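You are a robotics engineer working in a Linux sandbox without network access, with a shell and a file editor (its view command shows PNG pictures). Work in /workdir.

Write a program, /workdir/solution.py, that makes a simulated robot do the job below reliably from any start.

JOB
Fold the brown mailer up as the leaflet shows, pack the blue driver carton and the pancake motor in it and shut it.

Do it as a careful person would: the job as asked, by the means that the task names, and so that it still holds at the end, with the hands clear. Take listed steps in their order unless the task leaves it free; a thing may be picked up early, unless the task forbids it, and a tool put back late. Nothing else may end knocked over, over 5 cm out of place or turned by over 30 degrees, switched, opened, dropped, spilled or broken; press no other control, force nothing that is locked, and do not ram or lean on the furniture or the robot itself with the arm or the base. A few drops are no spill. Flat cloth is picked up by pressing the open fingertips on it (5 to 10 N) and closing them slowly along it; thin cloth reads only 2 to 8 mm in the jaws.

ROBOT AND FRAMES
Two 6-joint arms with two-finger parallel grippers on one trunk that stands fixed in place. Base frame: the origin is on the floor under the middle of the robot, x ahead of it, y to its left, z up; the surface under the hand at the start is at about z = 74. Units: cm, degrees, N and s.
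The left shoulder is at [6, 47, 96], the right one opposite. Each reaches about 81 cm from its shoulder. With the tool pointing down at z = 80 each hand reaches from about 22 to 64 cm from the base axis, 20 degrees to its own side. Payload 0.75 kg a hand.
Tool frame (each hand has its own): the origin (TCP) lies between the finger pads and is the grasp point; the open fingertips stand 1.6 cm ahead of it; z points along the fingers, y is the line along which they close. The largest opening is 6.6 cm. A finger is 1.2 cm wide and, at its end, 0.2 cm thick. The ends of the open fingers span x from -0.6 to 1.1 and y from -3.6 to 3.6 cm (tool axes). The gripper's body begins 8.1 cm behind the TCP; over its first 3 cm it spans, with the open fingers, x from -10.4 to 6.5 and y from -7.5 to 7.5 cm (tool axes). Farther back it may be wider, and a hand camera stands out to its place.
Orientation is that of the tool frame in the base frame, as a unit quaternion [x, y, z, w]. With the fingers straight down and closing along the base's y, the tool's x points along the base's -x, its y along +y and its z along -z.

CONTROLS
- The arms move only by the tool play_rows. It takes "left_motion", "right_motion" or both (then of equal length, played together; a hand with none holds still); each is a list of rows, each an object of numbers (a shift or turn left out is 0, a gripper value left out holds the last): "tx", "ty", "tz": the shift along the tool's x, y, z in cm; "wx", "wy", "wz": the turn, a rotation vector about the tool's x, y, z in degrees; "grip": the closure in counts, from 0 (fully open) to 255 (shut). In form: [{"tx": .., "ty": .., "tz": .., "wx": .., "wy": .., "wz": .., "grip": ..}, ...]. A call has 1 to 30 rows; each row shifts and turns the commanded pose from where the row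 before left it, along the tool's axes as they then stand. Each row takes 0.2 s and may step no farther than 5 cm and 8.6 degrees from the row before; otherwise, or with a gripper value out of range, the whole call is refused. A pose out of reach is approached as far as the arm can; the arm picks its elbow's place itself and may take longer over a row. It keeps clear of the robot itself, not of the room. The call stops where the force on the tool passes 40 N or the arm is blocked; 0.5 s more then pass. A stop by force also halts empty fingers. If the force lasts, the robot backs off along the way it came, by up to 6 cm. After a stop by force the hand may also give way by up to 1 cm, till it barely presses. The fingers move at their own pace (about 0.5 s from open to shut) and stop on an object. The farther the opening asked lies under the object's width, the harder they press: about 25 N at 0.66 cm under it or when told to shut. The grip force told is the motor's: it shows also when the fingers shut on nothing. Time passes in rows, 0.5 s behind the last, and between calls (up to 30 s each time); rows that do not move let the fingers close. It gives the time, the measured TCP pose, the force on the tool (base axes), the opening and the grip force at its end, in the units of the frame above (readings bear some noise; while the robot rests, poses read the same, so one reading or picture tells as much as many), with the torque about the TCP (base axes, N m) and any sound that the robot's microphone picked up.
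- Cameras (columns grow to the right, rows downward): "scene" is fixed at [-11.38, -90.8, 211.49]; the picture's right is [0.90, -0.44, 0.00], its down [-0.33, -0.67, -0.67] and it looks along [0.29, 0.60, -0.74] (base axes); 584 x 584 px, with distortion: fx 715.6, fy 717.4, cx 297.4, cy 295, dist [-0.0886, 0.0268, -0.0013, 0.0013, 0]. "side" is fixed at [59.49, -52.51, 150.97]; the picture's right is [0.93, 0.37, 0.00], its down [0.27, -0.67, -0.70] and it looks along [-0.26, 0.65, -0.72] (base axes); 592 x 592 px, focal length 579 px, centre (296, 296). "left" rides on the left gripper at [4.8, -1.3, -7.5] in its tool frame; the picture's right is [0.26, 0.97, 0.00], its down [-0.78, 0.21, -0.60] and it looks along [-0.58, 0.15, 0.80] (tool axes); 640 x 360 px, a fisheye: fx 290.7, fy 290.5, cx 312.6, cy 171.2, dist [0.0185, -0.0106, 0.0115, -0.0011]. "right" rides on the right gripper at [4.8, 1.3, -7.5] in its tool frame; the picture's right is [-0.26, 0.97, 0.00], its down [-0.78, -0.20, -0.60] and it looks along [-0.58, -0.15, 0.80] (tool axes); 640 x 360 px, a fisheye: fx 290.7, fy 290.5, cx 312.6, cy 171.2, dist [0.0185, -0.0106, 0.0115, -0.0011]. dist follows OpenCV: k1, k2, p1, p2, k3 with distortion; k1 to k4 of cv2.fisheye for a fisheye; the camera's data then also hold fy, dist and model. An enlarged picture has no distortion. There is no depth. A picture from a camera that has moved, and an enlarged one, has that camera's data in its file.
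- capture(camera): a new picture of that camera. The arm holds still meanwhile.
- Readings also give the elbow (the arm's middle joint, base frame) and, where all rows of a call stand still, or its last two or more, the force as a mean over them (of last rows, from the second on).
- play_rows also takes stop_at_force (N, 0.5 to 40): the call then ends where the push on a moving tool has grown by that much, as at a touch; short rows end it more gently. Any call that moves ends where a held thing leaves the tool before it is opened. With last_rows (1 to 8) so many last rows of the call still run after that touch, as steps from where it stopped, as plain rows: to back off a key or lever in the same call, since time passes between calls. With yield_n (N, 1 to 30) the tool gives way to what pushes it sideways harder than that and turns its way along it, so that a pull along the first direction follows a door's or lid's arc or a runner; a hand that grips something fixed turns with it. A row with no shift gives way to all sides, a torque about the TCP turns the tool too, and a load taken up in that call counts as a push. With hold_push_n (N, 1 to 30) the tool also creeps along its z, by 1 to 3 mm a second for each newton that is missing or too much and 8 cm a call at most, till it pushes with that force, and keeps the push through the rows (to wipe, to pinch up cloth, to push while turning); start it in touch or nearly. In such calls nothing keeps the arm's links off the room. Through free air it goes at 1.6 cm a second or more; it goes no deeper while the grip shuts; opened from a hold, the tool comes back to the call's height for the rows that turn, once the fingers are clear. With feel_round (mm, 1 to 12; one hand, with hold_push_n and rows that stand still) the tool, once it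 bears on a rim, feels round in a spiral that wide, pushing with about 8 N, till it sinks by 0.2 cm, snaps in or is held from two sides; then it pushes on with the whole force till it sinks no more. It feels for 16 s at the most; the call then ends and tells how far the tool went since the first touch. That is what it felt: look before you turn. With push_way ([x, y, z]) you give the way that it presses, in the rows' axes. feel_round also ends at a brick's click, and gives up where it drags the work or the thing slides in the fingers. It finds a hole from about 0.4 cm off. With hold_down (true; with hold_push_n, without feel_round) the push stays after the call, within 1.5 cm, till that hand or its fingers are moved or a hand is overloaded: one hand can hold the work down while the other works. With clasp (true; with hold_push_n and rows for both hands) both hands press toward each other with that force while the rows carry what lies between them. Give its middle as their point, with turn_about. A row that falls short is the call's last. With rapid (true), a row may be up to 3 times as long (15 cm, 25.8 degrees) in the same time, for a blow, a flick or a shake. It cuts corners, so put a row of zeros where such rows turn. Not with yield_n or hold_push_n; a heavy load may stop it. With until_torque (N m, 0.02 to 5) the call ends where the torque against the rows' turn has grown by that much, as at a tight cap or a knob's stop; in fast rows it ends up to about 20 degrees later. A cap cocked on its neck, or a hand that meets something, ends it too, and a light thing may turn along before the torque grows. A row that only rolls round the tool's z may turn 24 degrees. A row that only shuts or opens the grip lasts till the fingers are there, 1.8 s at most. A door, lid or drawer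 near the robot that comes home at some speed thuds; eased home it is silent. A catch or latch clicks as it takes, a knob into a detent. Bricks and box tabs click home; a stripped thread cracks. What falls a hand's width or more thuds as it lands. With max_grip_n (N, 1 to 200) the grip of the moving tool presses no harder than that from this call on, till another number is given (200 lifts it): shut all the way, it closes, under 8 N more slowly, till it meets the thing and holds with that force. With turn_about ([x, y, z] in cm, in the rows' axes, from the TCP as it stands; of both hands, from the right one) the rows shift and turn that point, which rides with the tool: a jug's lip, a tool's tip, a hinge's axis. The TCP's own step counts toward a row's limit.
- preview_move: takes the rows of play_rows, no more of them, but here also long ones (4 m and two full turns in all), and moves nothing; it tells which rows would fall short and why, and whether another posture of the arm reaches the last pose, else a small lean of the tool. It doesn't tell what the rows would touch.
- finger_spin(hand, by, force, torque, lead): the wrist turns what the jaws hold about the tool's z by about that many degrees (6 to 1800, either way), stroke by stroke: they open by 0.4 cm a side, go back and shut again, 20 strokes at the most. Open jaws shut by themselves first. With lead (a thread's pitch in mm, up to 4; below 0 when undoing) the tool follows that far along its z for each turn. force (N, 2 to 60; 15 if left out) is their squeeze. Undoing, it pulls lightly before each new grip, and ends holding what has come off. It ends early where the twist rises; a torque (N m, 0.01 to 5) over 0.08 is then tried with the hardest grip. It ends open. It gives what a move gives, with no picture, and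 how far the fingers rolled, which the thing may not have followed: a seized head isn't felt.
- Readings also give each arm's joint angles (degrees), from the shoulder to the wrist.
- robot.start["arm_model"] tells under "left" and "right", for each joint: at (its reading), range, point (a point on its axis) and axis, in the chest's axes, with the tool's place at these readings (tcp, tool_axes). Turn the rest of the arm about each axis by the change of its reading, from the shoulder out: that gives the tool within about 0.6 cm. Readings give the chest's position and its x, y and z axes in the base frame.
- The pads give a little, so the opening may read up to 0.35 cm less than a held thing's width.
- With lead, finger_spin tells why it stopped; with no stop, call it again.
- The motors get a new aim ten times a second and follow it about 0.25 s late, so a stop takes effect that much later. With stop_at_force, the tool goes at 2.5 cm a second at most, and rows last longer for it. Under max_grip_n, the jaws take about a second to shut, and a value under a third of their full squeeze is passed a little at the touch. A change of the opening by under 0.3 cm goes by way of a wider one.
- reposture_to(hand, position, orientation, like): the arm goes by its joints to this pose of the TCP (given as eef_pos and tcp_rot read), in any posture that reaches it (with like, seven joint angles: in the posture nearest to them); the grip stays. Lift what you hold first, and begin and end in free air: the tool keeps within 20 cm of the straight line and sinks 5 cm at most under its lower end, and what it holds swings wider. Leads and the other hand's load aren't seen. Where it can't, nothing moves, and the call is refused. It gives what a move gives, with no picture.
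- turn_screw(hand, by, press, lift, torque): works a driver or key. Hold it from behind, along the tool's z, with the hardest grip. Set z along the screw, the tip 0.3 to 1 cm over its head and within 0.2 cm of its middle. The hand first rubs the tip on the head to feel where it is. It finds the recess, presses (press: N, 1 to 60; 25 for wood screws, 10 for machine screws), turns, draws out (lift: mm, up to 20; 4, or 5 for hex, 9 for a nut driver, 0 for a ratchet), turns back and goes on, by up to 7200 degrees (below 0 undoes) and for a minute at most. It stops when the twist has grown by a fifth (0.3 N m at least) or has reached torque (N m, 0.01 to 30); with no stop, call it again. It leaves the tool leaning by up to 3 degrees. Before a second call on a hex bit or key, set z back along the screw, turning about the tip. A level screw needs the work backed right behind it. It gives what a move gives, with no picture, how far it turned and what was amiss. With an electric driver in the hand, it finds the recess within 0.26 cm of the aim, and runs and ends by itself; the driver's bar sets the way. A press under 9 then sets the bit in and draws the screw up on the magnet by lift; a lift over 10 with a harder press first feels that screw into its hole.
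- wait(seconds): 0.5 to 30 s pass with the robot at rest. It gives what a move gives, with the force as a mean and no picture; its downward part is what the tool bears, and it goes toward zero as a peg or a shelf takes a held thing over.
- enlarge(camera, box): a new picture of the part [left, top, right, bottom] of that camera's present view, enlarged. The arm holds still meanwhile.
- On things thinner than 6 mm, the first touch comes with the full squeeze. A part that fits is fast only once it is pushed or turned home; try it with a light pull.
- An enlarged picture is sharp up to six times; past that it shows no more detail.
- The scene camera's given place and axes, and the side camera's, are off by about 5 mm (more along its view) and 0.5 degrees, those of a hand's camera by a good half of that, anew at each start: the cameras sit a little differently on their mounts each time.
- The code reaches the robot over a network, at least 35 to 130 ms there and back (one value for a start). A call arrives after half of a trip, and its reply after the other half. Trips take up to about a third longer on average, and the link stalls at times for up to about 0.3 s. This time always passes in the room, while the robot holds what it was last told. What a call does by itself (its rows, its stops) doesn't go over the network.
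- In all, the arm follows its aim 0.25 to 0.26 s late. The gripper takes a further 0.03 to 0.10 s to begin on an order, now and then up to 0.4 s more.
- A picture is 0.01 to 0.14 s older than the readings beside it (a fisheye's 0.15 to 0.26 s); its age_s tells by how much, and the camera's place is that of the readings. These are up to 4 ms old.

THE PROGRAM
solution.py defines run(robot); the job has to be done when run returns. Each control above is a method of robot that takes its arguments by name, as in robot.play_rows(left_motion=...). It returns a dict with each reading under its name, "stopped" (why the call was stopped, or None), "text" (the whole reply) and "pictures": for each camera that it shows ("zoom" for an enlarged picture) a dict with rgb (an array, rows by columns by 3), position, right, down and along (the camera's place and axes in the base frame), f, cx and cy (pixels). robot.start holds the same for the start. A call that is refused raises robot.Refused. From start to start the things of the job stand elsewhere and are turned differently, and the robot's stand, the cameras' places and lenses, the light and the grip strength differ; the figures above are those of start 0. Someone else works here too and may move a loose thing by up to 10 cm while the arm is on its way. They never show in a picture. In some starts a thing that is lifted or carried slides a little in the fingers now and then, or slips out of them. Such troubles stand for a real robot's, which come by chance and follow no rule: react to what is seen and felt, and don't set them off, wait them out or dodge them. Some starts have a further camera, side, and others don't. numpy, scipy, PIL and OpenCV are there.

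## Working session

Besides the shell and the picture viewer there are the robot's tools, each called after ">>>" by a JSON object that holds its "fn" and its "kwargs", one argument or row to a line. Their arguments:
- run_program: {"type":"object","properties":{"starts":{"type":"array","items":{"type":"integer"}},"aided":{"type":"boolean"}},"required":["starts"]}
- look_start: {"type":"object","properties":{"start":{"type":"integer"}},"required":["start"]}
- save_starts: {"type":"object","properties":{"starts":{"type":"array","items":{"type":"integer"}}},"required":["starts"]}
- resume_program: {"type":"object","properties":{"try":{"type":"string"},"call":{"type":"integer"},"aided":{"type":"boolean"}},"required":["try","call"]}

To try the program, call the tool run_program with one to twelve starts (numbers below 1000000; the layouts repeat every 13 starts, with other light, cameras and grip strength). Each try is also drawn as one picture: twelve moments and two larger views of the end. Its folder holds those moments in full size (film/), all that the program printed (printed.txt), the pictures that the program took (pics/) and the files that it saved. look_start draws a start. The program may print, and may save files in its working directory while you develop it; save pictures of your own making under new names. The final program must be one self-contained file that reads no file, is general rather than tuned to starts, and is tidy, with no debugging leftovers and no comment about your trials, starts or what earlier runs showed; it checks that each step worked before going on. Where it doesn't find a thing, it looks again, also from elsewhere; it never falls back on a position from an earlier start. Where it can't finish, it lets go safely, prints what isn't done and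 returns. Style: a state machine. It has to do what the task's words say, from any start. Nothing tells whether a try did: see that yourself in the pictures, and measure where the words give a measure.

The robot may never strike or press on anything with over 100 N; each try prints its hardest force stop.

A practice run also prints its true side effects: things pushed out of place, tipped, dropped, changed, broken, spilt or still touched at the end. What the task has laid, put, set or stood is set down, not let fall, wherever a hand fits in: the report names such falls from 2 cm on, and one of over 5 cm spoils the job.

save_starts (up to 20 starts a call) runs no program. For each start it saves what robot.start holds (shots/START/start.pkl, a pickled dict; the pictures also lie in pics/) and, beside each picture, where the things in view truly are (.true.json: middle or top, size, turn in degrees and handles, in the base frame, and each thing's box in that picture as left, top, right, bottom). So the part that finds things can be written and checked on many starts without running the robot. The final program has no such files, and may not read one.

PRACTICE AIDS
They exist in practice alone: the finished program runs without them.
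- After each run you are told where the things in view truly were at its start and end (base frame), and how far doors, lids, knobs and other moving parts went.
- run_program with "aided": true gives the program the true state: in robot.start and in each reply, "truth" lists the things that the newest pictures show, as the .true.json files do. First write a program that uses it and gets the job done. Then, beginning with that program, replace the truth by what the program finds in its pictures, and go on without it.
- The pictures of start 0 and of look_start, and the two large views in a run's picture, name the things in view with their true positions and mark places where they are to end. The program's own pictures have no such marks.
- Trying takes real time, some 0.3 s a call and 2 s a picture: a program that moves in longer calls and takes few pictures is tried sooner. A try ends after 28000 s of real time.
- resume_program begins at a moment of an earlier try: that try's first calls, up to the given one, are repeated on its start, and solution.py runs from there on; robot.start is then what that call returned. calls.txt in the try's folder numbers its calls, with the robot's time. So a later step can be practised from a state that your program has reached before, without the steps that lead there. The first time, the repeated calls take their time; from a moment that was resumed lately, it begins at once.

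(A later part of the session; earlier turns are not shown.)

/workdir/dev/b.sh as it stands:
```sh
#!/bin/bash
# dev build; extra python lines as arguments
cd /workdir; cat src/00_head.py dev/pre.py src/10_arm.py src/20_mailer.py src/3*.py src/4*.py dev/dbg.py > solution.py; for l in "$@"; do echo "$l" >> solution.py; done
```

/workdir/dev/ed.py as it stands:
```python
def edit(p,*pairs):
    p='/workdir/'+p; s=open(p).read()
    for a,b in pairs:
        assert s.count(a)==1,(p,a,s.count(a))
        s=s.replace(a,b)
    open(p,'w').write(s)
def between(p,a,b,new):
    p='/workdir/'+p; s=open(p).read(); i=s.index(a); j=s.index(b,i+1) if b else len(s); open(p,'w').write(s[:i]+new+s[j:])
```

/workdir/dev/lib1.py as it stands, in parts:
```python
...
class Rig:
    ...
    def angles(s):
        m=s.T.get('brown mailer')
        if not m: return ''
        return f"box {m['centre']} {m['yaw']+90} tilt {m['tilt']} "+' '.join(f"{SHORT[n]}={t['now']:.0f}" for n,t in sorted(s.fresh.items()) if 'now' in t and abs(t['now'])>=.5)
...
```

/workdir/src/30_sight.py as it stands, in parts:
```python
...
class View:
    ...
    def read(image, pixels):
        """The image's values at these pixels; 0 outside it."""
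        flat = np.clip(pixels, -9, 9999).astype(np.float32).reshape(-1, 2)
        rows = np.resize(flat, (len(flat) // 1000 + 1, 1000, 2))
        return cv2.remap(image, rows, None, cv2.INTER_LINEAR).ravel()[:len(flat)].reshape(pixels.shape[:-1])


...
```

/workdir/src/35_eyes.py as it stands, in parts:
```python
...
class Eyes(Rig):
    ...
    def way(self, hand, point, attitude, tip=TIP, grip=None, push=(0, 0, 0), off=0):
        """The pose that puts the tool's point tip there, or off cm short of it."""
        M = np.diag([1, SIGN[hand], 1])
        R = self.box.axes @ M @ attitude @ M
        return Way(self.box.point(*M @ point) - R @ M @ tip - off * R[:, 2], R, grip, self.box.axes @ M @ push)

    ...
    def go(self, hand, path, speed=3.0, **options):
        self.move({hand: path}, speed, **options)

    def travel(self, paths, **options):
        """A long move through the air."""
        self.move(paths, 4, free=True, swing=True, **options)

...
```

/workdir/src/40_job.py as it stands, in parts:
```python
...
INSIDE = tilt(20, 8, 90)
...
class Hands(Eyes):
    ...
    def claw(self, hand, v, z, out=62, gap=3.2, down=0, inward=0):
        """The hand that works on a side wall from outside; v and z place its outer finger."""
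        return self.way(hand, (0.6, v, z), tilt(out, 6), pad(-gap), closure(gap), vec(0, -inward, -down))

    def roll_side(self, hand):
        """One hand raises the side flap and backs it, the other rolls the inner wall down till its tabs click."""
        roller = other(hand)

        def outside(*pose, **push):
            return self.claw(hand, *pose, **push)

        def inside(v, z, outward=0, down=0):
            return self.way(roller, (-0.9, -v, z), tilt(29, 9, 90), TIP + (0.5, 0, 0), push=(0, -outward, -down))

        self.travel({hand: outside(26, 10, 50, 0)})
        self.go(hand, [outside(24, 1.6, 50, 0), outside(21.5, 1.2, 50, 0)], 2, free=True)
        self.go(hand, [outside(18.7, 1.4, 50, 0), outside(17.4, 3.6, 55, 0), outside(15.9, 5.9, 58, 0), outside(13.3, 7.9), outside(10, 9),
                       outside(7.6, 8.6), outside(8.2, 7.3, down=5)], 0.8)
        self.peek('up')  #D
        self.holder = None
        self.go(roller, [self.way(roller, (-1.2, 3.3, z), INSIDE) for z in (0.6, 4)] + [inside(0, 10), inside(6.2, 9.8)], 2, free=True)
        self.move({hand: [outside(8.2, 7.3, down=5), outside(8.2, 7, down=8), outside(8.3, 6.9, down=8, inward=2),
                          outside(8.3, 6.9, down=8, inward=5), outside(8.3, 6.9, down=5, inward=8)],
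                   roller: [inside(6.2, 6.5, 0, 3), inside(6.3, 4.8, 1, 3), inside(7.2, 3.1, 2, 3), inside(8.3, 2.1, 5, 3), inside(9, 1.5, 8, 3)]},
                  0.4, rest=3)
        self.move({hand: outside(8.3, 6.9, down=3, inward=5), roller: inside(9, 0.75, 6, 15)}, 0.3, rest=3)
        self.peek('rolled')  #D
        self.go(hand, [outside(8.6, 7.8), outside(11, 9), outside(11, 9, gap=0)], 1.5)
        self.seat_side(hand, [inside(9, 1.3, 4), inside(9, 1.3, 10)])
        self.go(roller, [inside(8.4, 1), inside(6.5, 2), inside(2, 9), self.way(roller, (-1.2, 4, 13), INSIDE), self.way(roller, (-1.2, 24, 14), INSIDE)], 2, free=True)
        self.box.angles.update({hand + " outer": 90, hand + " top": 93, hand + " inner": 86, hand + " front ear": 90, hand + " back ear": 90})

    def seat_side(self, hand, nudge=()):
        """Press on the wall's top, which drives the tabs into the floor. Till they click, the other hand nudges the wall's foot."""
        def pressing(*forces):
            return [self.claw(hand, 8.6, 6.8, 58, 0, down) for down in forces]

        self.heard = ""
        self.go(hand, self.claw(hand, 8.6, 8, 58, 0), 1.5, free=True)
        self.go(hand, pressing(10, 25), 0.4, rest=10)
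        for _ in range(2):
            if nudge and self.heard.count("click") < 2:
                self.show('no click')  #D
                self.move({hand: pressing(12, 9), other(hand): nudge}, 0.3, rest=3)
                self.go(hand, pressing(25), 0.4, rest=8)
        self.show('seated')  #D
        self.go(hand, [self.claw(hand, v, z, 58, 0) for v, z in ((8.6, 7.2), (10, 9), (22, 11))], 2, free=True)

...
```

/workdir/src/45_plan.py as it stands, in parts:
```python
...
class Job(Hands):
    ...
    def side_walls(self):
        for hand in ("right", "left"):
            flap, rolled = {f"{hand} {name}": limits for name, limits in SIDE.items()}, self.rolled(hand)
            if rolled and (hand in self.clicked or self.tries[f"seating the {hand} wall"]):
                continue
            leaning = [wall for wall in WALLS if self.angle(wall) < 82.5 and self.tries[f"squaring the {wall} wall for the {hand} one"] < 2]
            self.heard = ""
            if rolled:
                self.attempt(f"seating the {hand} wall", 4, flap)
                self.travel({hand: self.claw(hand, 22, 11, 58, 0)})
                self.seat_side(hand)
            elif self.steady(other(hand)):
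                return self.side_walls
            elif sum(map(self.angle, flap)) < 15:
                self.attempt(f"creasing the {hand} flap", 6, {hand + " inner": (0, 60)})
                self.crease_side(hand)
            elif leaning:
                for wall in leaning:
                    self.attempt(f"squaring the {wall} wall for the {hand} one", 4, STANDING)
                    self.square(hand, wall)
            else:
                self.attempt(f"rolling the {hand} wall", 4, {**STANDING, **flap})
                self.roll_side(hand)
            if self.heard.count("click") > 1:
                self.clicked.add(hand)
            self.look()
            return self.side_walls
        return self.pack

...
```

```bash
cd /workdir && python3 - <<'E'
exec(open('dev/ed.py').read())
edit('src/40_job.py',('''        self.seat_side(hand, [inside(9, 1.3, 4), inside(9, 1.3, 10)])
''','''        self.seat_side(hand, 58, [inside(9, 1.3, 4), inside(9, 1.3, 10)])
'''),('''self.way(roller, (-1.2, 24, 14), INSIDE)], 2, free=True)
        self.box.angles.update({hand + " outer": 90, hand + " top": 93''','''self.way(roller, (-1.2, 24, 14), INSIDE)], 2, free=True)
        self.seat_side(hand, 50)
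        self.box.angles.update({hand + " outer": 90, hand + " top": 93'''),
('def seat_side(self, hand, nudge=()):','def seat_side(self, hand, out, nudge=()):'),
('''            return [self.claw(hand, 8.6, 6.8, 58, 0, down) for down in forces]

        self.heard = ""
        self.go(hand, self.claw(hand, 8.6, 8, 58, 0), 1.5, free=True)
''','''            return [self.claw(hand, 8.6, 6.8, out, 0, down) for down in forces]

        self.go(hand, self.claw(hand, 8.6, 8, out, 0), 1.5, free=True)
'''),('[self.claw(hand, v, z, 58, 0) for v, z in ((8.6, 7.2), (10, 9), (22, 11))]','[self.claw(hand, v, z, out, 0) for v, z in ((8.6, 7.2), (10, 9), (22, 11))]'))
edit('src/45_plan.py',('''                self.travel({hand: self.claw(hand, 22, 11, 58, 0)})
                self.seat_side(hand)
''','''                self.travel({hand: self.claw(hand, 22, 11, 50, 0)})
                self.seat_side(hand, 50)
'''))
E
dev/b.sh && FROM=ears P=36,0,0 UNTIL=packing python3 dev/mock.py | grep -v '^\[' | grep -A22 'rolling the left' | cut -c1-200; dev/b.sh PEEK=False
```

```text
--- rolling the left wall 1
94 side_walls:1625/roll_side:1244 [ 17  34 129  99  45 -75] l rail-table 0.9
95 side_walls:1625/roll_side:1245 [ 33  35 120 114  49 -69] l rail-table 1.0
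96 side_walls:1625/roll_side:1249 [ 58  37  81  13  33 139] r fingers-right front ear 0.6; r fingers-right top 0.4; r fingers-right inner 0.2; r rail-lid 0.4; r rail-tuck 0.4
97 side_walls:1625/roll_side:1250 [ 33  36 120 114  49 -70] [ 60  50  74  14  27 139] r rail-lid 0.4; r rail-tuck 0.5; hands 0.4; r rail-front 0.6
98 side_walls:1625/roll_side:1254 [ 33  36 120 114  49 -70] [ 60  51  74  15  26 138] r rail-front 0.1; r rail-lid 0.7; hands 0.5
99 side_walls:1625/roll_side:1256 [ 30  28 123 108  49 -65] hands 1.0
100 roll_side:1257/seat_side:1267 [ 35  30 120 108  43 -61] hands 0.9
101 roll_side:1257/seat_side:1268 [ 35  32 119 109  43 -63] hands 0.8
102 roll_side:1257/seat_side:1272 [ 35  32 119 109  43 -63] [ 60  51  74  14  27 139] r rail-front 0.1; hands 0.7; r rail-lid 0.7
103 roll_side:1257/seat_side:1273 [ 35  32 119 109  43 -63] hands 0.7
104 roll_side:1257/seat_side:1272 [ 35  32 119 109  43 -63] [ 60  51  74  14  27 139] r rail-front 0.4; r rail-lid 0.7; hands 0.7
105 roll_side:1257/seat_side:1273 [ 35  32 119 109  43 -63] hands 0.7
106 roll_side:1257/seat_side:1275 [ 13  18 132  89  54 -61] hands 0.7
107 side_walls:1625/roll_side:1258 [ 31   0 127  22  38 105] r rail-front 0.2; r rail-lid 0.4; r d405-right front ear 0.4; r d405-right outer 0.5; r d405-right top 0.1; r d405-right inner 0.1; r rail-
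--- seating the left wall 1
GAVE UP until 411.9000000000002 81
time 412 calls 119
```

>>> {"fn": "run_program", "kwargs": {
  "starts": [0,1,2,5,6,7,9,10,11,12],
  "aided": true
}}

```text
start 0: the program ran to its end; ended at 1062 s after 404 calls; force stops 0; side effects: none; picture: runs/098_start0/film.png
truly, at the start (base frame, cm): brown mailer middle [34.3, 14.3, 74.1], turned -93.0 degrees; blue driver carton middle [31.2, 41.9, 74.9], turned -10.0 degrees; brown mailer inside top [34.7, 14.3, 74.3], turned -93.0 degrees; pancake motor middle [42.0, -20.8, 74.9], turned -80.0 degrees; brown mailer right front ear middle [24.6, 2.7, 74.1], turned to -0.0 degrees (shut 90.0, open 0.0); brown mailer right outer wall middle [33.5, 1.3, 74.1], turned to -0.0 degrees (shut 90.0, open 0.0); brown mailer right wall top middle [33.3, -2.2, 74.1], turned to 0.0 degrees (shut 90.0, open 0.0); brown mailer right inner wall middle [33.1, -5.6, 74.1], turned to 0.0 degrees (shut 90.0, open 0.0); brown mailer right back ear middle [42.4, 1.6, 74.1], turned to 0.0 degrees (shut 90.0, open 0.0); brown mailer front wall middle [25.3, 14.8, 74.1], turned to 0.0 degrees (shut 90.0, open 0.0); brown mailer back wall middle [43.3, 13.7, 74.1], turned to -0.0 degrees (shut 90.0, open 0.0); brown mailer left inner wall middle [35.5, 34.2, 74.1], turned to 0.0 degrees (shut 90.0, open 0.0); brown mailer left back ear middle [43.9, 25.8, 74.1], turned to 0.0 degrees (shut 90.0, open 0.0); brown mailer left wall top middle [35.3, 30.7, 74.1], turned to 0.0 degrees (shut 90.0, open 0.0); brown mailer left outer wall middle [35.1, 27.3, 74.1], turned to -0.0 degrees (shut 90.0, open 0.0); brown mailer right lid wing middle [51.6, 2.2, 74.1], turned to 0.0 degrees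 (shut 90.0, open 0.0)
truly, at the end (base frame, cm): brown mailer middle [32.3, 2.9, 74.1], turned -91.0 degrees; blue driver carton middle [32.1, 6.3, 75.2], turned 179.0 degrees; brown mailer inside top [32.7, 2.8, 74.3], turned -91.0 degrees; pancake motor middle [31.6, -0.6, 75.2], turned 100.0 degrees; brown mailer left wall top middle [32.5, 12.4, 80.4], turned to 92.8 degrees (shut 90.0, open 0.0); brown mailer right wall top middle [32.2, -6.7, 80.4], turned to 91.9 degrees (shut 90.0, open 0.0); brown mailer left front ear middle [29.0, 12.4, 77.3], turned to 89.5 degrees (shut 90.0, open 0.0); brown mailer right front ear middle [28.7, -6.6, 77.3], turned to 89.6 degrees (shut 90.0, open 0.0); brown mailer left lid wing middle [32.5, 11.4, 77.9], turned to 94.3 degrees (shut 90.0, open 0.0); brown mailer right lid wing middle [32.2, -5.9, 77.9], turned to 89.7 degrees (shut 90.0, open 0.0); brown mailer left outer wall middle [32.5, 12.7, 77.3], turned to 89.6 degrees (shut 90.0, open 0.0); brown mailer right outer wall middle [32.1, -7.0, 77.3], turned to 89.6 degrees (shut 90.0, open 0.0); brown mailer left inner wall middle [32.5, 12.0, 77.3], turned to 86.6 degrees (shut 90.0, open 0.0); brown mailer right inner wall middle [32.2, -6.3, 77.3], turned to 87.5 degrees (shut 90.0, open 0.0); brown mailer left back ear middle [35.7, 12.3, 77.1], turned to 89.5 degrees (shut 90.0, open 0.0); brown mailer lid middle [32.4, 2.9, 80.2], turned to 91.2 degrees (shut 90.0, open 0.0)
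truly, parts that move: brown mailer right front ear turns from 90 (shut) to 0 (open) degrees: -0 at the start, -31.8 to 155.7 on the way, 89.6 at the end; brown mailer right outer wall turns from 90 (shut) to 0 (open) degrees: -0 at the start, -0.1 to 90.5 on the way, 89.6 at the end; brown mailer right wall top turns from 90 (shut) to 0 (open) degrees: 0 at the start, -0.3 to 94.1 on the way, 91.9 at the end; brown mailer right inner wall turns from 90 (shut) to 0 (open) degrees: 0 at the start, 0 to 124.8 on the way, 87.5 at the end; brown mailer right back ear turns from 90 (shut) to 0 (open) degrees: 0 at the start, -21.5 to 153.7 on the way, 89.5 at the end; brown mailer front wall turns from 90 (shut) to 0 (open) degrees: 0 at the start, 0 to 148 on the way, 85.9 at the end; brown mailer back wall turns from 90 (shut) to 0 (open) degrees: -0 at the start, -0 to 145.6 on the way, 91.1 at the end; brown mailer left inner wall turns from 90 (shut) to 0 (open) degrees: 0 at the start, 0 to 124.5 on the way, 86.6 at the end

start 1: the program ran to its end; ended at 1064 s after 407 calls; force stops 0; side effects: none; picture: runs/098_start1/film.png
truly, at the start (base frame, cm): brown mailer middle [33.3, 13.9, 74.1], turned -71.0 degrees; blue driver carton middle [40.8, 40.0, 74.9], turned -6.0 degrees; brown mailer inside top [33.7, 14.1, 74.3], turned -71.0 degrees; pancake motor middle [26.4, -22.8, 74.9], turned -96.0 degrees; brown mailer right wall top middle [38.6, -1.7, 74.1], turned to 0.0 degrees (shut 90.0, open 0.0); brown mailer right inner wall middle [39.8, -4.9, 74.1], turned to 0.0 degrees (shut 90.0, open 0.0); brown mailer right outer wall middle [37.5, 1.6, 74.1], turned to -0.0 degrees (shut 90.0, open 0.0); brown mailer right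 front ear middle [28.8, -0.4, 74.1], turned to -0.0 degrees (shut 90.0, open 0.0); brown mailer right back ear middle [45.7, 5.4, 74.1], turned to 0.0 degrees (shut 90.0, open 0.0); brown mailer left back ear middle [37.8, 28.3, 74.1], turned to 0.0 degrees (shut 90.0, open 0.0); brown mailer front wall middle [24.7, 11.0, 74.1], turned to 0.0 degrees (shut 90.0, open 0.0); brown mailer left lid wing middle [46.7, 30.2, 74.1], turned to 0.0 degrees (shut 90.0, open 0.0); brown mailer left inner wall middle [26.8, 32.8, 74.1], turned to 0.0 degrees (shut 90.0, open 0.0); brown mailer left wall top middle [27.9, 29.5, 74.1], turned to 0.0 degrees (shut 90.0, open 0.0); brown mailer left outer wall middle [29.0, 26.2, 74.1], turned to -0.0 degrees (shut 90.0, open 0.0); brown mailer back wall middle [41.9, 16.9, 74.1], turned to -0.0 degrees (shut 90.0, open 0.0)
truly, at the end (base frame, cm): brown mailer middle [32.4, 2.3, 74.1], turned -93.0 degrees; blue driver carton middle [31.8, 5.9, 75.2], turned 178.0 degrees; brown mailer inside top [32.8, 2.3, 74.3], turned -93.0 degrees; brown mailer left wall top middle [32.8, 11.8, 80.4], turned to 92.9 degrees (shut 90.0, open 0.0); brown mailer right wall top middle [32.0, -7.2, 80.4], turned to 92.1 degrees (shut 90.0, open 0.0); brown mailer right front ear middle [28.5, -7.1, 77.3], turned to 89.5 degrees (shut 90.0, open 0.0); brown mailer left front ear middle [29.4, 11.9, 77.3], turned to 89.5 degrees (shut 90.0, open 0.0); brown mailer left lid wing middle [32.8, 10.9, 77.9], turned to 92.6 degrees (shut 90.0, open 0.0); brown mailer right lid wing middle [32.1, -6.3, 77.9], turned to 93.1 degrees (shut 90.0, open 0.0); brown mailer left outer wall middle [32.8, 12.1, 77.3], turned to 89.6 degrees (shut 90.0, open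 0.0); brown mailer right outer wall middle [31.9, -7.6, 77.3], turned to 89.6 degrees (shut 90.0, open 0.0); brown mailer right inner wall middle [32.0, -6.9, 77.3], turned to 87.2 degrees (shut 90.0, open 0.0); brown mailer left inner wall middle [32.8, 11.4, 77.3], turned to 86.5 degrees (shut 90.0, open 0.0); brown mailer lid middle [32.4, 2.3, 80.2], turned to 91.1 degrees (shut 90.0, open 0.0); brown mailer left back ear middle [36.0, 11.6, 77.1], turned to 89.5 degrees (shut 90.0, open 0.0); brown mailer right back ear middle [35.2, -7.4, 77.1], turned to 89.5 degrees (shut 90.0, open 0.0)
truly, parts that move: brown mailer right wall top turns from 90 (shut) to 0 (open) degrees: 0 at the start, -0.2 to 94.1 on the way, 92.1 at the end; brown mailer right inner wall turns from 90 (shut) to 0 (open) degrees: 0 at the start, 0 to 126.9 on the way, 87.2 at the end; brown mailer right outer wall turns from 90 (shut) to 0 (open) degrees: -0 at the start, -0.1 to 90.6 on the way, 89.6 at the end; brown mailer right front ear turns from 90 (shut) to 0 (open) degrees: -0 at the start, -30.9 to 155.9 on the way, 89.5 at the end; brown mailer right back ear turns from 90 (shut) to 0 (open) degrees: 0 at the start, -25 to 152 on the way, 89.5 at the end; brown mailer left back ear turns from 90 (shut) to 0 (open) degrees: 0 at the start, -25 to 149.9 on the way, 89.5 at the end; brown mailer front wall turns from 90 (shut) to 0 (open) degrees: 0 at the start, 0 to 147.8 on the way, 86.4 at the end; brown mailer left lid wing turns from 90 (shut) to 0 (open) degrees: 0 at the start, 0 to 158.8 on the way, 92.6 at the end

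start 2: the program ran to its end; ended at 894 s after 343 calls; force stops 0; side effects: none; picture: runs/098_start2/film.png
truly, at the start (base frame, cm): brown mailer middle [33.1, 12.7, 74.1], turned -79.0 degrees; blue driver carton middle [41.2, 46.3, 74.9], turned -14.0 degrees; brown mailer inside top [33.5, 12.8, 74.3], turned -79.0 degrees; pancake motor middle [32.3, -24.1, 74.9], turned -79.0 degrees; brown mailer right front ear middle [26.6, -0.9, 74.1], turned to -0.0 degrees (shut 90.0, open 0.0); brown mailer right outer wall middle [35.5, -0.1, 74.1], turned to -0.0 degrees (shut 90.0, open 0.0); brown mailer right wall top middle [36.1, -3.5, 74.1], turned to 0.0 degrees (shut 90.0, open 0.0); brown mailer right inner wall middle [36.8, -6.9, 74.1], turned to 0.0 degrees (shut 90.0, open 0.0); brown mailer front wall middle [24.2, 11.0, 74.1], turned to 0.0 degrees (shut 90.0, open 0.0); brown mailer right back ear middle [44.1, 2.5, 74.1], turned to 0.0 degrees (shut 90.0, open 0.0); brown mailer back wall middle [42.0, 14.4, 74.1], turned to -0.0 degrees (shut 90.0, open 0.0); brown mailer left inner wall middle [29.3, 32.3, 74.1], turned to 0.0 degrees (shut 90.0, open 0.0); brown mailer left wall top middle [30.0, 28.9, 74.1], turned to 0.0 degrees (shut 90.0, open 0.0); brown mailer left front ear middle [22.0, 22.9, 74.1], turned to -0.0 degrees (shut 90.0, open 0.0); brown mailer left outer wall middle [30.6, 25.5, 74.1], turned to -0.0 degrees (shut 90.0, open 0.0); brown mailer left back ear middle [39.6, 26.3, 74.1], turned to 0.0 degrees (shut 90.0, open 0.0)
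truly, at the end (base frame, cm): brown mailer middle [35.8, 0.3, 74.1], turned -88.0 degrees; blue driver carton middle [41.2, 46.3, 74.9], turned -14.0 degrees; brown mailer inside top [36.2, 0.3, 74.3], turned -88.0 degrees; pancake motor middle [46.5, -34.1, 74.9], turned -79.0 degrees; brown mailer tuck flap middle [42.0, 0.5, 94.7], turned to 0.3 degrees (shut 90.0, open 0.0); brown mailer right lid wing middle [42.4, -10.6, 86.3], turned to 1.1 degrees (shut 90.0, open 0.0); brown mailer lid middle [42.1, 0.5, 86.2], turned to 3.5 degrees (shut 90.0, open 0.0); brown mailer right wall top middle [36.1, -9.2, 80.4], turned to 92.4 degrees (shut 90.0, open 0.0); brown mailer right front ear middle [32.6, -9.3, 77.3], turned to 89.5 degrees (shut 90.0, open 0.0); brown mailer right inner wall middle [36.1, -8.9, 77.3], turned to 87.0 degrees (shut 90.0, open 0.0); brown mailer right outer wall middle [36.1, -9.6, 77.3], turned to 89.5 degrees (shut 90.0, open 0.0); brown mailer right back ear middle [39.6, -9.1, 77.3], turned to 89.5 degrees (shut 90.0, open 0.0); brown mailer left lid wing middle [41.7, 11.5, 86.3], turned to 0.8 degrees (shut 90.0, open 0.0); brown mailer front wall middle [29.7, 0.1, 77.3], turned to 86.2 degrees (shut 90.0, open 0.0); brown mailer back wall middle [41.9, 0.5, 77.3], turned to 86.6 degrees (shut 90.0, open 0.0); brown mailer left front ear middle [32.1, 9.8, 77.3], turned to 86.2 degrees (shut 90.0, open 0.0)
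truly, parts that move: brown mailer right front ear turns from 90 (shut) to 0 (open) degrees: -0 at the start, -30.1 to 158.2 on the way, 89.5 at the end; brown mailer right outer wall turns from 90 (shut) to 0 (open) degrees: -0 at the start, -0.1 to 90.6 on the way, 89.5 at the end; brown mailer right wall top turns from 90 (shut) to 0 (open) degrees: 0 at the start, -0.2 to 94.1 on the way, 92.4 at the end; brown mailer right inner wall turns from 90 (shut) to 0 (open) degrees: 0 at the start, 0 to 124.1 on the way, 87 at the end; brown mailer front wall turns from 90 (shut) to 0 (open) degrees: 0 at the start, 0 to 147.6 on the way, 86.2 at the end; brown mailer right back ear turns from 90 (shut) to 0 (open) degrees: 0 at the start, -25.8 to 152.2 on the way, 89.5 at the end; brown mailer back wall turns from 90 (shut) to 0 (open) degrees: -0 at the start, -0 to 147.2 on the way, 86.6 at the end; brown mailer left inner wall turns from 90 (shut) to 0 (open) degrees: 0 at the start, -0.1 to 47.5 on the way, 22.5 at the end

start 5: the program ran to its end; ended at 1038 s after 398 calls; force stops 0; side effects: none; picture: runs/098_start5/film.png
truly, at the start (base frame, cm): brown mailer middle [35.7, 7.8, 74.1], turned -67.0 degrees; blue driver carton middle [40.0, 30.7, 74.9], turned 13.0 degrees; brown mailer inside top [36.1, 8.0, 74.3], turned -67.0 degrees; pancake motor middle [46.7, -20.7, 74.9], turned -82.0 degrees; brown mailer right front ear middle [32.1, -6.8, 74.1], turned to -0.0 degrees (shut 90.0, open 0.0); brown mailer right outer wall middle [40.7, -4.2, 74.1], turned to -0.0 degrees (shut 90.0, open 0.0); brown mailer right wall top middle [42.0, -7.4, 74.1], turned to 0.0 degrees (shut 90.0, open 0.0); brown mailer right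 inner wall middle [43.3, -10.6, 74.1], turned to 0.0 degrees (shut 90.0, open 0.0); brown mailer front wall middle [27.4, 4.4, 74.1], turned to 0.0 degrees (shut 90.0, open 0.0); brown mailer left back ear middle [39.3, 22.5, 74.1], turned to 0.0 degrees (shut 90.0, open 0.0); brown mailer left outer wall middle [30.7, 19.9, 74.1], turned to -0.0 degrees (shut 90.0, open 0.0); brown mailer left wall top middle [29.4, 23.1, 74.1], turned to 0.0 degrees (shut 90.0, open 0.0); brown mailer right back ear middle [48.6, 0.1, 74.1], turned to 0.0 degrees (shut 90.0, open 0.0); brown mailer left inner wall middle [28.1, 26.2, 74.1], turned to 0.0 degrees (shut 90.0, open 0.0); brown mailer left lid wing middle [48.1, 24.9, 74.1], turned to 0.0 degrees (shut 90.0, open 0.0); brown mailer left front ear middle [22.8, 15.6, 74.1], turned to -0.0 degrees (shut 90.0, open 0.0)
truly, at the end (base frame, cm): brown mailer middle [32.5, 3.0, 74.1], turned -89.0 degrees; blue driver carton middle [32.1, 6.3, 75.2], turned 179.0 degrees; brown mailer inside top [32.9, 3.0, 74.3], turned -89.0 degrees; pancake motor middle [32.9, -0.4, 75.2], turned 96.0 degrees; brown mailer left wall top middle [32.4, 12.5, 80.4], turned to 92.4 degrees (shut 90.0, open 0.0); brown mailer right wall top middle [32.6, -6.5, 80.4], turned to 92.4 degrees (shut 90.0, open 0.0); brown mailer left front ear middle [28.9, 12.5, 77.3], turned to 89.5 degrees (shut 90.0, open 0.0); brown mailer right front ear middle [29.1, -6.6, 77.3], turned to 89.5 degrees (shut 90.0, open 0.0); brown mailer left lid wing middle [32.4, 11.6, 77.9], turned to 93.3 degrees (shut 90.0, open 0.0); brown mailer right lid wing middle [32.6, -5.5, 77.9], turned to 93.9 degrees (shut 90.0, open 0.0); brown mailer left outer wall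 middle [32.4, 12.8, 77.3], turned to 89.6 degrees (shut 90.0, open 0.0); brown mailer right outer wall middle [32.6, -6.9, 77.3], turned to 89.6 degrees (shut 90.0, open 0.0); brown mailer left inner wall middle [32.4, 12.1, 77.3], turned to 87.0 degrees (shut 90.0, open 0.0); brown mailer right inner wall middle [32.6, -6.1, 77.3], turned to 87.0 degrees (shut 90.0, open 0.0); brown mailer left back ear middle [35.6, 12.5, 77.1], turned to 89.5 degrees (shut 90.0, open 0.0); brown mailer lid middle [32.5, 3.0, 80.2], turned to 91.1 degrees (shut 90.0, open 0.0)
truly, parts that move: brown mailer right front ear turns from 90 (shut) to 0 (open) degrees: -0 at the start, -29.9 to 156 on the way, 89.5 at the end; brown mailer right outer wall turns from 90 (shut) to 0 (open) degrees: -0 at the start, -0.1 to 90.5 on the way, 89.6 at the end; brown mailer right wall top turns from 90 (shut) to 0 (open) degrees: 0 at the start, -0.2 to 94.2 on the way, 92.4 at the end; brown mailer right inner wall turns from 90 (shut) to 0 (open) degrees: 0 at the start, 0 to 121.1 on the way, 87 at the end; brown mailer front wall turns from 90 (shut) to 0 (open) degrees: 0 at the start, 0 to 147.6 on the way, 86.1 at the end; brown mailer left back ear turns from 90 (shut) to 0 (open) degrees: 0 at the start, -37.4 to 150.7 on the way, 89.5 at the end; brown mailer left outer wall turns from 90 (shut) to 0 (open) degrees: -0 at the start, -0 to 90.5 on the way, 89.6 at the end; brown mailer left wall top turns from 90 (shut) to 0 (open) degrees: 0 at the start, -0.3 to 94.1 on the way, 92.4 at the end

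start 6: the program ran to its end; ended at 1331 s after 533 calls; force stops 1, the hardest at 40 N; side effects: none; picture: runs/098_start6/film.png
truly, at the start (base frame, cm): brown mailer middle [31.0, 6.8, 74.1], turned -86.0 degrees; blue driver carton middle [45.3, 41.7, 74.9], turned -26.0 degrees; brown mailer inside top [31.4, 6.8, 74.3], turned -86.0 degrees; pancake motor middle [29.5, -22.6, 74.9], turned -91.0 degrees; brown mailer left back ear middle [39.0, 19.5, 74.1], turned to 0.0 degrees (shut 90.0, open 0.0); brown mailer left inner wall middle [29.5, 26.6, 74.1], turned to 0.0 degrees (shut 90.0, open 0.0); brown mailer left wall top middle [29.8, 23.2, 74.1], turned to 0.0 degrees (shut 90.0, open 0.0); brown mailer left outer wall middle [30.0, 19.7, 74.1], turned to -0.0 degrees (shut 90.0, open 0.0); brown mailer right outer wall middle [32.0, -6.2, 74.1], turned to -0.0 degrees (shut 90.0, open 0.0); brown mailer left lid wing middle [48.1, 19.1, 74.1], turned to 0.0 degrees (shut 90.0, open 0.0); brown mailer right back ear middle [40.8, -4.6, 74.1], turned to 0.0 degrees (shut 90.0, open 0.0); brown mailer right wall top middle [32.3, -9.7, 74.1], turned to 0.0 degrees (shut 90.0, open 0.0); brown mailer right inner wall middle [32.5, -13.1, 74.1], turned to 0.0 degrees (shut 90.0, open 0.0); brown mailer right front ear middle [23.0, -6.0, 74.1], turned to -0.0 degrees (shut 90.0, open 0.0); brown mailer back wall middle [40.0, 7.5, 74.1], turned to -0.0 degrees (shut 90.0, open 0.0); brown mailer left front ear middle [21.2, 18.2, 74.1], turned to -0.0 degrees (shut 90.0, open 0.0)
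truly, at the end (base frame, cm): brown mailer middle [32.3, 2.7, 74.1], turned -91.0 degrees; blue driver carton middle [31.9, 6.4, 75.2], turned 178.0 degrees; brown mailer inside top [32.7, 2.7, 74.3], turned -91.0 degrees; pancake motor middle [31.8, -0.4, 75.2], turned 104.0 degrees; brown mailer left wall top middle [32.4, 12.2, 80.4], turned to 92.3 degrees (shut 90.0, open 0.0); brown mailer right wall top middle [32.2, -6.8, 80.4], turned to 91.9 degrees (shut 90.0, open 0.0); brown mailer left front ear middle [28.8, 12.2, 77.4], turned to 89.5 degrees (shut 90.0, open 0.0); brown mailer right front ear middle [28.7, -6.8, 77.4], turned to 89.6 degrees (shut 90.0, open 0.0); brown mailer left lid wing middle [32.4, 11.2, 77.9], turned to 93.5 degrees (shut 90.0, open 0.0); brown mailer right lid wing middle [32.2, -5.9, 77.9], turned to 92.9 degrees (shut 90.0, open 0.0); brown mailer left outer wall middle [32.4, 12.5, 77.3], turned to 89.6 degrees (shut 90.0, open 0.0); brown mailer right outer wall middle [32.2, -7.2, 77.3], turned to 89.6 degrees (shut 90.0, open 0.0); brown mailer left inner wall middle [32.4, 11.8, 77.3], turned to 87.0 degrees (shut 90.0, open 0.0); brown mailer right inner wall middle [32.2, -6.5, 77.3], turned to 87.5 degrees (shut 90.0, open 0.0); brown mailer lid middle [32.3, 2.7, 80.2], turned to 91.1 degrees (shut 90.0, open 0.0); brown mailer left back ear middle [35.6, 12.2, 77.1], turned to 89.5 degrees (shut 90.0, open 0.0)
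truly, parts that move: brown mailer left back ear turns from 90 (shut) to 0 (open) degrees: 0 at the start, -29.3 to 151 on the way, 89.5 at the end; brown mailer left inner wall turns from 90 (shut) to 0 (open) degrees: 0 at the start, -0.2 to 125.2 on the way, 87 at the end; brown mailer left wall top turns from 90 (shut) to 0 (open) degrees: 0 at the start, -0.3 to 94.2 on the way, 92.3 at the end; brown mailer left outer wall turns from 90 (shut) to 0 (open) degrees: -0 at the start, -0 to 90.5 on the way, 89.6 at the end; brown mailer right outer wall turns from 90 (shut) to 0 (open) degrees: -0 at the start, -0.1 to 90.5 on the way, 89.6 at the end; brown mailer left lid wing turns from 90 (shut) to 0 (open) degrees: 0 at the start, 0 to 159.4 on the way, 93.5 at the end; brown mailer right back ear turns from 90 (shut) to 0 (open) degrees: 0 at the start, -29.3 to 152.5 on the way, 89.5 at the end; brown mailer right wall top turns from 90 (shut) to 0 (open) degrees: 0 at the start, -0.2 to 94.1 on the way, 91.9 at the end

start 7: the program ran to its end; ended at 1008 s after 377 calls; force stops 0; side effects: none; picture: runs/098_start7/film.png
truly, at the start (base frame, cm): brown mailer middle [30.1, 9.2, 74.1], turned -80.0 degrees; blue driver carton middle [46.9, 43.0, 74.9], turned -20.0 degrees; brown mailer inside top [30.5, 9.3, 74.3], turned -80.0 degrees; pancake motor middle [35.3, -25.2, 74.9], turned -84.0 degrees; brown mailer left lid wing middle [45.8, 23.3, 74.1], turned to 0.0 degrees (shut 90.0, open 0.0); brown mailer right outer wall middle [32.4, -3.6, 74.1], turned to -0.0 degrees (shut 90.0, open 0.0); brown mailer right front ear middle [23.5, -4.3, 74.1], turned to -0.0 degrees (shut 90.0, open 0.0); brown mailer right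 wall top middle [33.0, -7.0, 74.1], turned to 0.0 degrees (shut 90.0, open 0.0); brown mailer left back ear middle [36.7, 22.7, 74.1], turned to 0.0 degrees (shut 90.0, open 0.0); brown mailer right inner wall middle [33.7, -10.4, 74.1], turned to 0.0 degrees (shut 90.0, open 0.0); brown mailer front wall middle [21.2, 7.6, 74.1], turned to 0.0 degrees (shut 90.0, open 0.0); brown mailer right back ear middle [41.0, -1.1, 74.1], turned to 0.0 degrees (shut 90.0, open 0.0); brown mailer left inner wall middle [26.5, 28.8, 74.1], turned to 0.0 degrees (shut 90.0, open 0.0); brown mailer left wall top middle [27.2, 25.4, 74.1], turned to 0.0 degrees (shut 90.0, open 0.0); brown mailer back wall middle [39.0, 10.8, 74.1], turned to -0.0 degrees (shut 90.0, open 0.0); brown mailer left outer wall middle [27.8, 22.0, 74.1], turned to -0.0 degrees (shut 90.0, open 0.0)
truly, at the end (base frame, cm): brown mailer middle [32.7, 2.8, 74.1], turned -92.0 degrees; blue driver carton middle [32.3, 6.1, 75.2], turned 177.0 degrees; pancake motor middle [32.1, -0.6, 75.2], turned 94.0 degrees; brown mailer left wall top middle [33.0, 12.3, 80.4], turned to 92.1 degrees (shut 90.0, open 0.0); brown mailer right wall top middle [32.4, -6.7, 80.4], turned to 92.6 degrees (shut 90.0, open 0.0); brown mailer left front ear middle [29.6, 12.4, 77.3], turned to 89.5 degrees (shut 90.0, open 0.0); brown mailer right front ear middle [28.9, -6.6, 77.3], turned to 89.5 degrees (shut 90.0, open 0.0); brown mailer left lid wing middle [33.1, 11.3, 77.9], turned to 93.2 degrees (shut 90.0, open 0.0); brown mailer right lid wing middle [32.5, -5.8, 77.9], turned to 92.1 degrees (shut 90.0, open 0.0); brown mailer left outer wall middle [33.1, 12.6, 77.3], turned to 89.6 degrees (shut 90.0, open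 0.0); brown mailer right outer wall middle [32.4, -7.1, 77.3], turned to 89.6 degrees (shut 90.0, open 0.0); brown mailer left inner wall middle [33.0, 11.9, 77.3], turned to 87.2 degrees (shut 90.0, open 0.0); brown mailer right inner wall middle [32.4, -6.4, 77.3], turned to 86.7 degrees (shut 90.0, open 0.0); brown mailer left back ear middle [36.3, 12.2, 77.1], turned to 89.5 degrees (shut 90.0, open 0.0); brown mailer lid middle [32.7, 2.8, 80.2], turned to 91.1 degrees (shut 90.0, open 0.0); brown mailer right back ear middle [35.6, -6.8, 77.1], turned to 89.5 degrees (shut 90.0, open 0.0)
truly, parts that move: brown mailer left lid wing turns from 90 (shut) to 0 (open) degrees: 0 at the start, 0 to 160.4 on the way, 93.2 at the end; brown mailer right outer wall turns from 90 (shut) to 0 (open) degrees: -0 at the start, -0.1 to 90.4 on the way, 89.6 at the end; brown mailer right front ear turns from 90 (shut) to 0 (open) degrees: -0 at the start, -33.6 to 153.4 on the way, 89.5 at the end; brown mailer right wall top turns from 90 (shut) to 0 (open) degrees: 0 at the start, -0.3 to 94.7 on the way, 92.6 at the end; brown mailer left back ear turns from 90 (shut) to 0 (open) degrees: 0 at the start, -27.8 to 150.9 on the way, 89.5 at the end; brown mailer right inner wall turns from 90 (shut) to 0 (open) degrees: 0 at the start, 0 to 125.4 on the way, 86.7 at the end; brown mailer front wall turns from 90 (shut) to 0 (open) degrees: 0 at the start, 0 to 148.4 on the way, 86.6 at the end; brown mailer right back ear turns from 90 (shut) to 0 (open) degrees: 0 at the start, -27.8 to 152.4 on the way, 89.5 at the end

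start 9: the program ran to its end; ended at 1205 s after 463 calls; force stops 0; side effects: none; picture: runs/098_start9/film.png
truly, at the start (base frame, cm): brown mailer middle [32.9, 8.7, 74.1], turned -107.0 degrees; blue driver carton middle [37.6, 45.6, 74.9], turned 7.0 degrees; brown mailer inside top [33.2, 8.6, 74.3], turned -107.0 degrees; pancake motor middle [47.2, -21.2, 74.9], turned -110.0 degrees; brown mailer left inner wall middle [38.9, 27.7, 74.1], turned to 0.0 degrees (shut 90.0, open 0.0); brown mailer left wall top middle [37.8, 24.5, 74.1], turned to 0.0 degrees (shut 90.0, open 0.0); brown mailer right back ear middle [37.7, -5.5, 74.1], turned to 0.0 degrees (shut 90.0, open 0.0); brown mailer left outer wall middle [36.8, 21.1, 74.1], turned to -0.0 degrees (shut 90.0, open 0.0); brown mailer right outer wall middle [29.0, -3.7, 74.1], turned to -0.0 degrees (shut 90.0, open 0.0); brown mailer right wall top middle [27.9, -7.0, 74.1], turned to 0.0 degrees (shut 90.0, open 0.0); brown mailer right inner wall middle [26.9, -10.3, 74.1], turned to 0.0 degrees (shut 90.0, open 0.0); brown mailer left front ear middle [28.0, 23.0, 74.1], turned to -0.0 degrees (shut 90.0, open 0.0); brown mailer right lid wing middle [46.7, -7.2, 74.1], turned to 0.0 degrees (shut 90.0, open 0.0); brown mailer left back ear middle [45.0, 17.6, 74.1], turned to 0.0 degrees (shut 90.0, open 0.0); brown mailer back wall middle [41.5, 6.0, 74.1], turned to -0.0 degrees (shut 90.0, open 0.0); brown mailer right front ear middle [20.7, -0.1, 74.1], turned to -0.0 degrees (shut 90.0, open 0.0)
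truly, at the end (base frame, cm): brown mailer middle [32.9, 2.5, 74.1], turned -91.0 degrees; blue driver carton middle [32.1, 6.0, 75.2], turned 179.0 degrees; brown mailer inside top [33.3, 2.5, 74.3], turned -91.0 degrees; pancake motor middle [32.3, -0.7, 75.2], turned 68.0 degrees; brown mailer left wall top middle [33.1, 12.0, 80.4], turned to 93.2 degrees (shut 90.0, open 0.0); brown mailer right wall top middle [32.6, -7.0, 80.4], turned to 92.9 degrees (shut 90.0, open 0.0); brown mailer left front ear middle [29.6, 12.1, 77.4], turned to 89.5 degrees (shut 90.0, open 0.0); brown mailer left lid wing middle [33.2, 11.1, 77.9], turned to 92.6 degrees (shut 90.0, open 0.0); brown mailer right front ear middle [29.1, -6.9, 77.4], turned to 89.5 degrees (shut 90.0, open 0.0); brown mailer left outer wall middle [33.1, 12.4, 77.3], turned to 89.6 degrees (shut 90.0, open 0.0); brown mailer right lid wing middle [32.7, -6.0, 77.9], turned to 94.6 degrees (shut 90.0, open 0.0); brown mailer left inner wall middle [33.1, 11.7, 77.3], turned to 86.2 degrees (shut 90.0, open 0.0); brown mailer right outer wall middle [32.6, -7.3, 77.3], turned to 89.6 degrees (shut 90.0, open 0.0); brown mailer right inner wall middle [32.7, -6.6, 77.3], turned to 86.5 degrees (shut 90.0, open 0.0); brown mailer lid middle [32.9, 2.5, 80.2], turned to 91.3 degrees (shut 90.0, open 0.0); brown mailer left back ear middle [36.4, 12.0, 77.1], turned to 89.5 degrees (shut 90.0, open 0.0)
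truly, parts that move: brown mailer left inner wall turns from 90 (shut) to 0 (open) degrees: 0 at the start, -0.1 to 125.3 on the way, 86.2 at the end; brown mailer left wall top turns from 90 (shut) to 0 (open) degrees: 0 at the start, -0.3 to 94.7 on the way, 93.2 at the end; brown mailer right back ear turns from 90 (shut) to 0 (open) degrees: 0 at the start, -24.7 to 152 on the way, 89.5 at the end; brown mailer left outer wall turns from 90 (shut) to 0 (open) degrees: -0 at the start, -0.1 to 90.5 on the way, 89.6 at the end; brown mailer right outer wall turns from 90 (shut) to 0 (open) degrees: -0 at the start, -0.1 to 90.5 on the way, 89.6 at the end; brown mailer right wall top turns from 90 (shut) to 0 (open) degrees: 0 at the start, -0.2 to 94.9 on the way, 92.9 at the end; brown mailer right inner wall turns from 90 (shut) to 0 (open) degrees: 0 at the start, 0 to 125.3 on the way, 86.5 at the end; brown mailer left front ear turns from 90 (shut) to 0 (open) degrees: -0 at the start, -27.9 to 151.7 on the way, 89.5 at the end

start 10: the program ran to its end; ended at 1039 s after 399 calls; force stops 0; side effects: none; picture: runs/098_start10/film.png
truly, at the start (base frame, cm): brown mailer middle [31.0, 8.4, 74.1], turned -83.0 degrees; blue driver carton middle [25.1, 45.2, 74.9], turned -5.0 degrees; brown mailer inside top [31.4, 8.5, 74.3], turned -83.0 degrees; pancake motor middle [30.9, -25.5, 74.9], turned -61.0 degrees; brown mailer left lid wing middle [47.6, 21.5, 74.1], turned to 0.0 degrees (shut 90.0, open 0.0); brown mailer left back ear middle [38.4, 21.5, 74.1], turned to 0.0 degrees (shut 90.0, open 0.0); brown mailer left inner wall middle [28.7, 28.2, 74.1], turned to 0.0 degrees (shut 90.0, open 0.0); brown mailer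 right outer wall middle [32.5, -4.5, 74.1], turned to -0.0 degrees (shut 90.0, open 0.0); brown mailer right front ear middle [23.5, -4.6, 74.1], turned to -0.0 degrees (shut 90.0, open 0.0); brown mailer right wall top middle [32.9, -7.9, 74.1], turned to 0.0 degrees (shut 90.0, open 0.0); brown mailer left wall top middle [29.1, 24.8, 74.1], turned to 0.0 degrees (shut 90.0, open 0.0); brown mailer right inner wall middle [33.3, -11.4, 74.1], turned to 0.0 degrees (shut 90.0, open 0.0); brown mailer left outer wall middle [29.5, 21.3, 74.1], turned to -0.0 degrees (shut 90.0, open 0.0); brown mailer lid middle [48.8, 10.5, 74.1], turned to -0.0 degrees (shut 90.0, open 0.0); brown mailer right back ear middle [41.3, -2.6, 74.1], turned to 0.0 degrees (shut 90.0, open 0.0); brown mailer front wall middle [22.0, 7.4, 74.1], turned to 0.0 degrees (shut 90.0, open 0.0)
truly, at the end (base frame, cm): brown mailer middle [32.0, 3.1, 74.1], turned -91.0 degrees; blue driver carton middle [31.5, 6.5, 75.2], turned 178.0 degrees; brown mailer inside top [32.4, 3.1, 74.3], turned -91.0 degrees; pancake motor middle [31.5, -0.3, 75.2], turned 117.0 degrees; brown mailer left wall top middle [32.2, 12.6, 80.4], turned to 93.0 degrees (shut 90.0, open 0.0); brown mailer right wall top middle [31.8, -6.4, 80.4], turned to 92.6 degrees (shut 90.0, open 0.0); brown mailer left front ear middle [28.7, 12.7, 77.3], turned to 89.5 degrees (shut 90.0, open 0.0); brown mailer right front ear middle [28.3, -6.4, 77.3], turned to 89.5 degrees (shut 90.0, open 0.0); brown mailer left lid wing middle [32.2, 11.6, 77.9], turned to 93.3 degrees (shut 90.0, open 0.0); brown mailer right lid wing middle [31.9, -5.5, 77.9], turned to 93.6 degrees (shut 90.0, open 0.0); brown mailer left outer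 wall middle [32.2, 12.9, 77.3], turned to 89.6 degrees (shut 90.0, open 0.0); brown mailer right outer wall middle [31.8, -6.8, 77.3], turned to 89.6 degrees (shut 90.0, open 0.0); brown mailer left inner wall middle [32.2, 12.2, 77.3], turned to 86.4 degrees (shut 90.0, open 0.0); brown mailer right inner wall middle [31.8, -6.1, 77.3], turned to 86.8 degrees (shut 90.0, open 0.0); brown mailer left back ear middle [35.4, 12.5, 77.1], turned to 89.5 degrees (shut 90.0, open 0.0); brown mailer lid middle [32.0, 3.1, 80.2], turned to 91.1 degrees (shut 90.0, open 0.0)
truly, parts that move: brown mailer left lid wing turns from 90 (shut) to 0 (open) degrees: 0 at the start, 0 to 159.9 on the way, 93.3 at the end; brown mailer left back ear turns from 90 (shut) to 0 (open) degrees: 0 at the start, -27.8 to 150.2 on the way, 89.5 at the end; brown mailer left inner wall turns from 90 (shut) to 0 (open) degrees: 0 at the start, -0.1 to 125.6 on the way, 86.4 at the end; brown mailer right outer wall turns from 90 (shut) to 0 (open) degrees: -0 at the start, -0.1 to 90.4 on the way, 89.6 at the end; brown mailer right front ear turns from 90 (shut) to 0 (open) degrees: -0 at the start, -35.7 to 154.8 on the way, 89.5 at the end; brown mailer right wall top turns from 90 (shut) to 0 (open) degrees: 0 at the start, -0.3 to 94.5 on the way, 92.6 at the end; brown mailer left wall top turns from 90 (shut) to 0 (open) degrees: 0 at the start, -0.3 to 94.4 on the way, 93 at the end; brown mailer right inner wall turns from 90 (shut) to 0 (open) degrees: 0 at the start, 0 to 125.5 on the way, 86.8 at the end

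start 11: the program ran to its end; ended at 1131 s after 433 calls; force stops 0; side effects: none; picture: runs/098_start11/film.png
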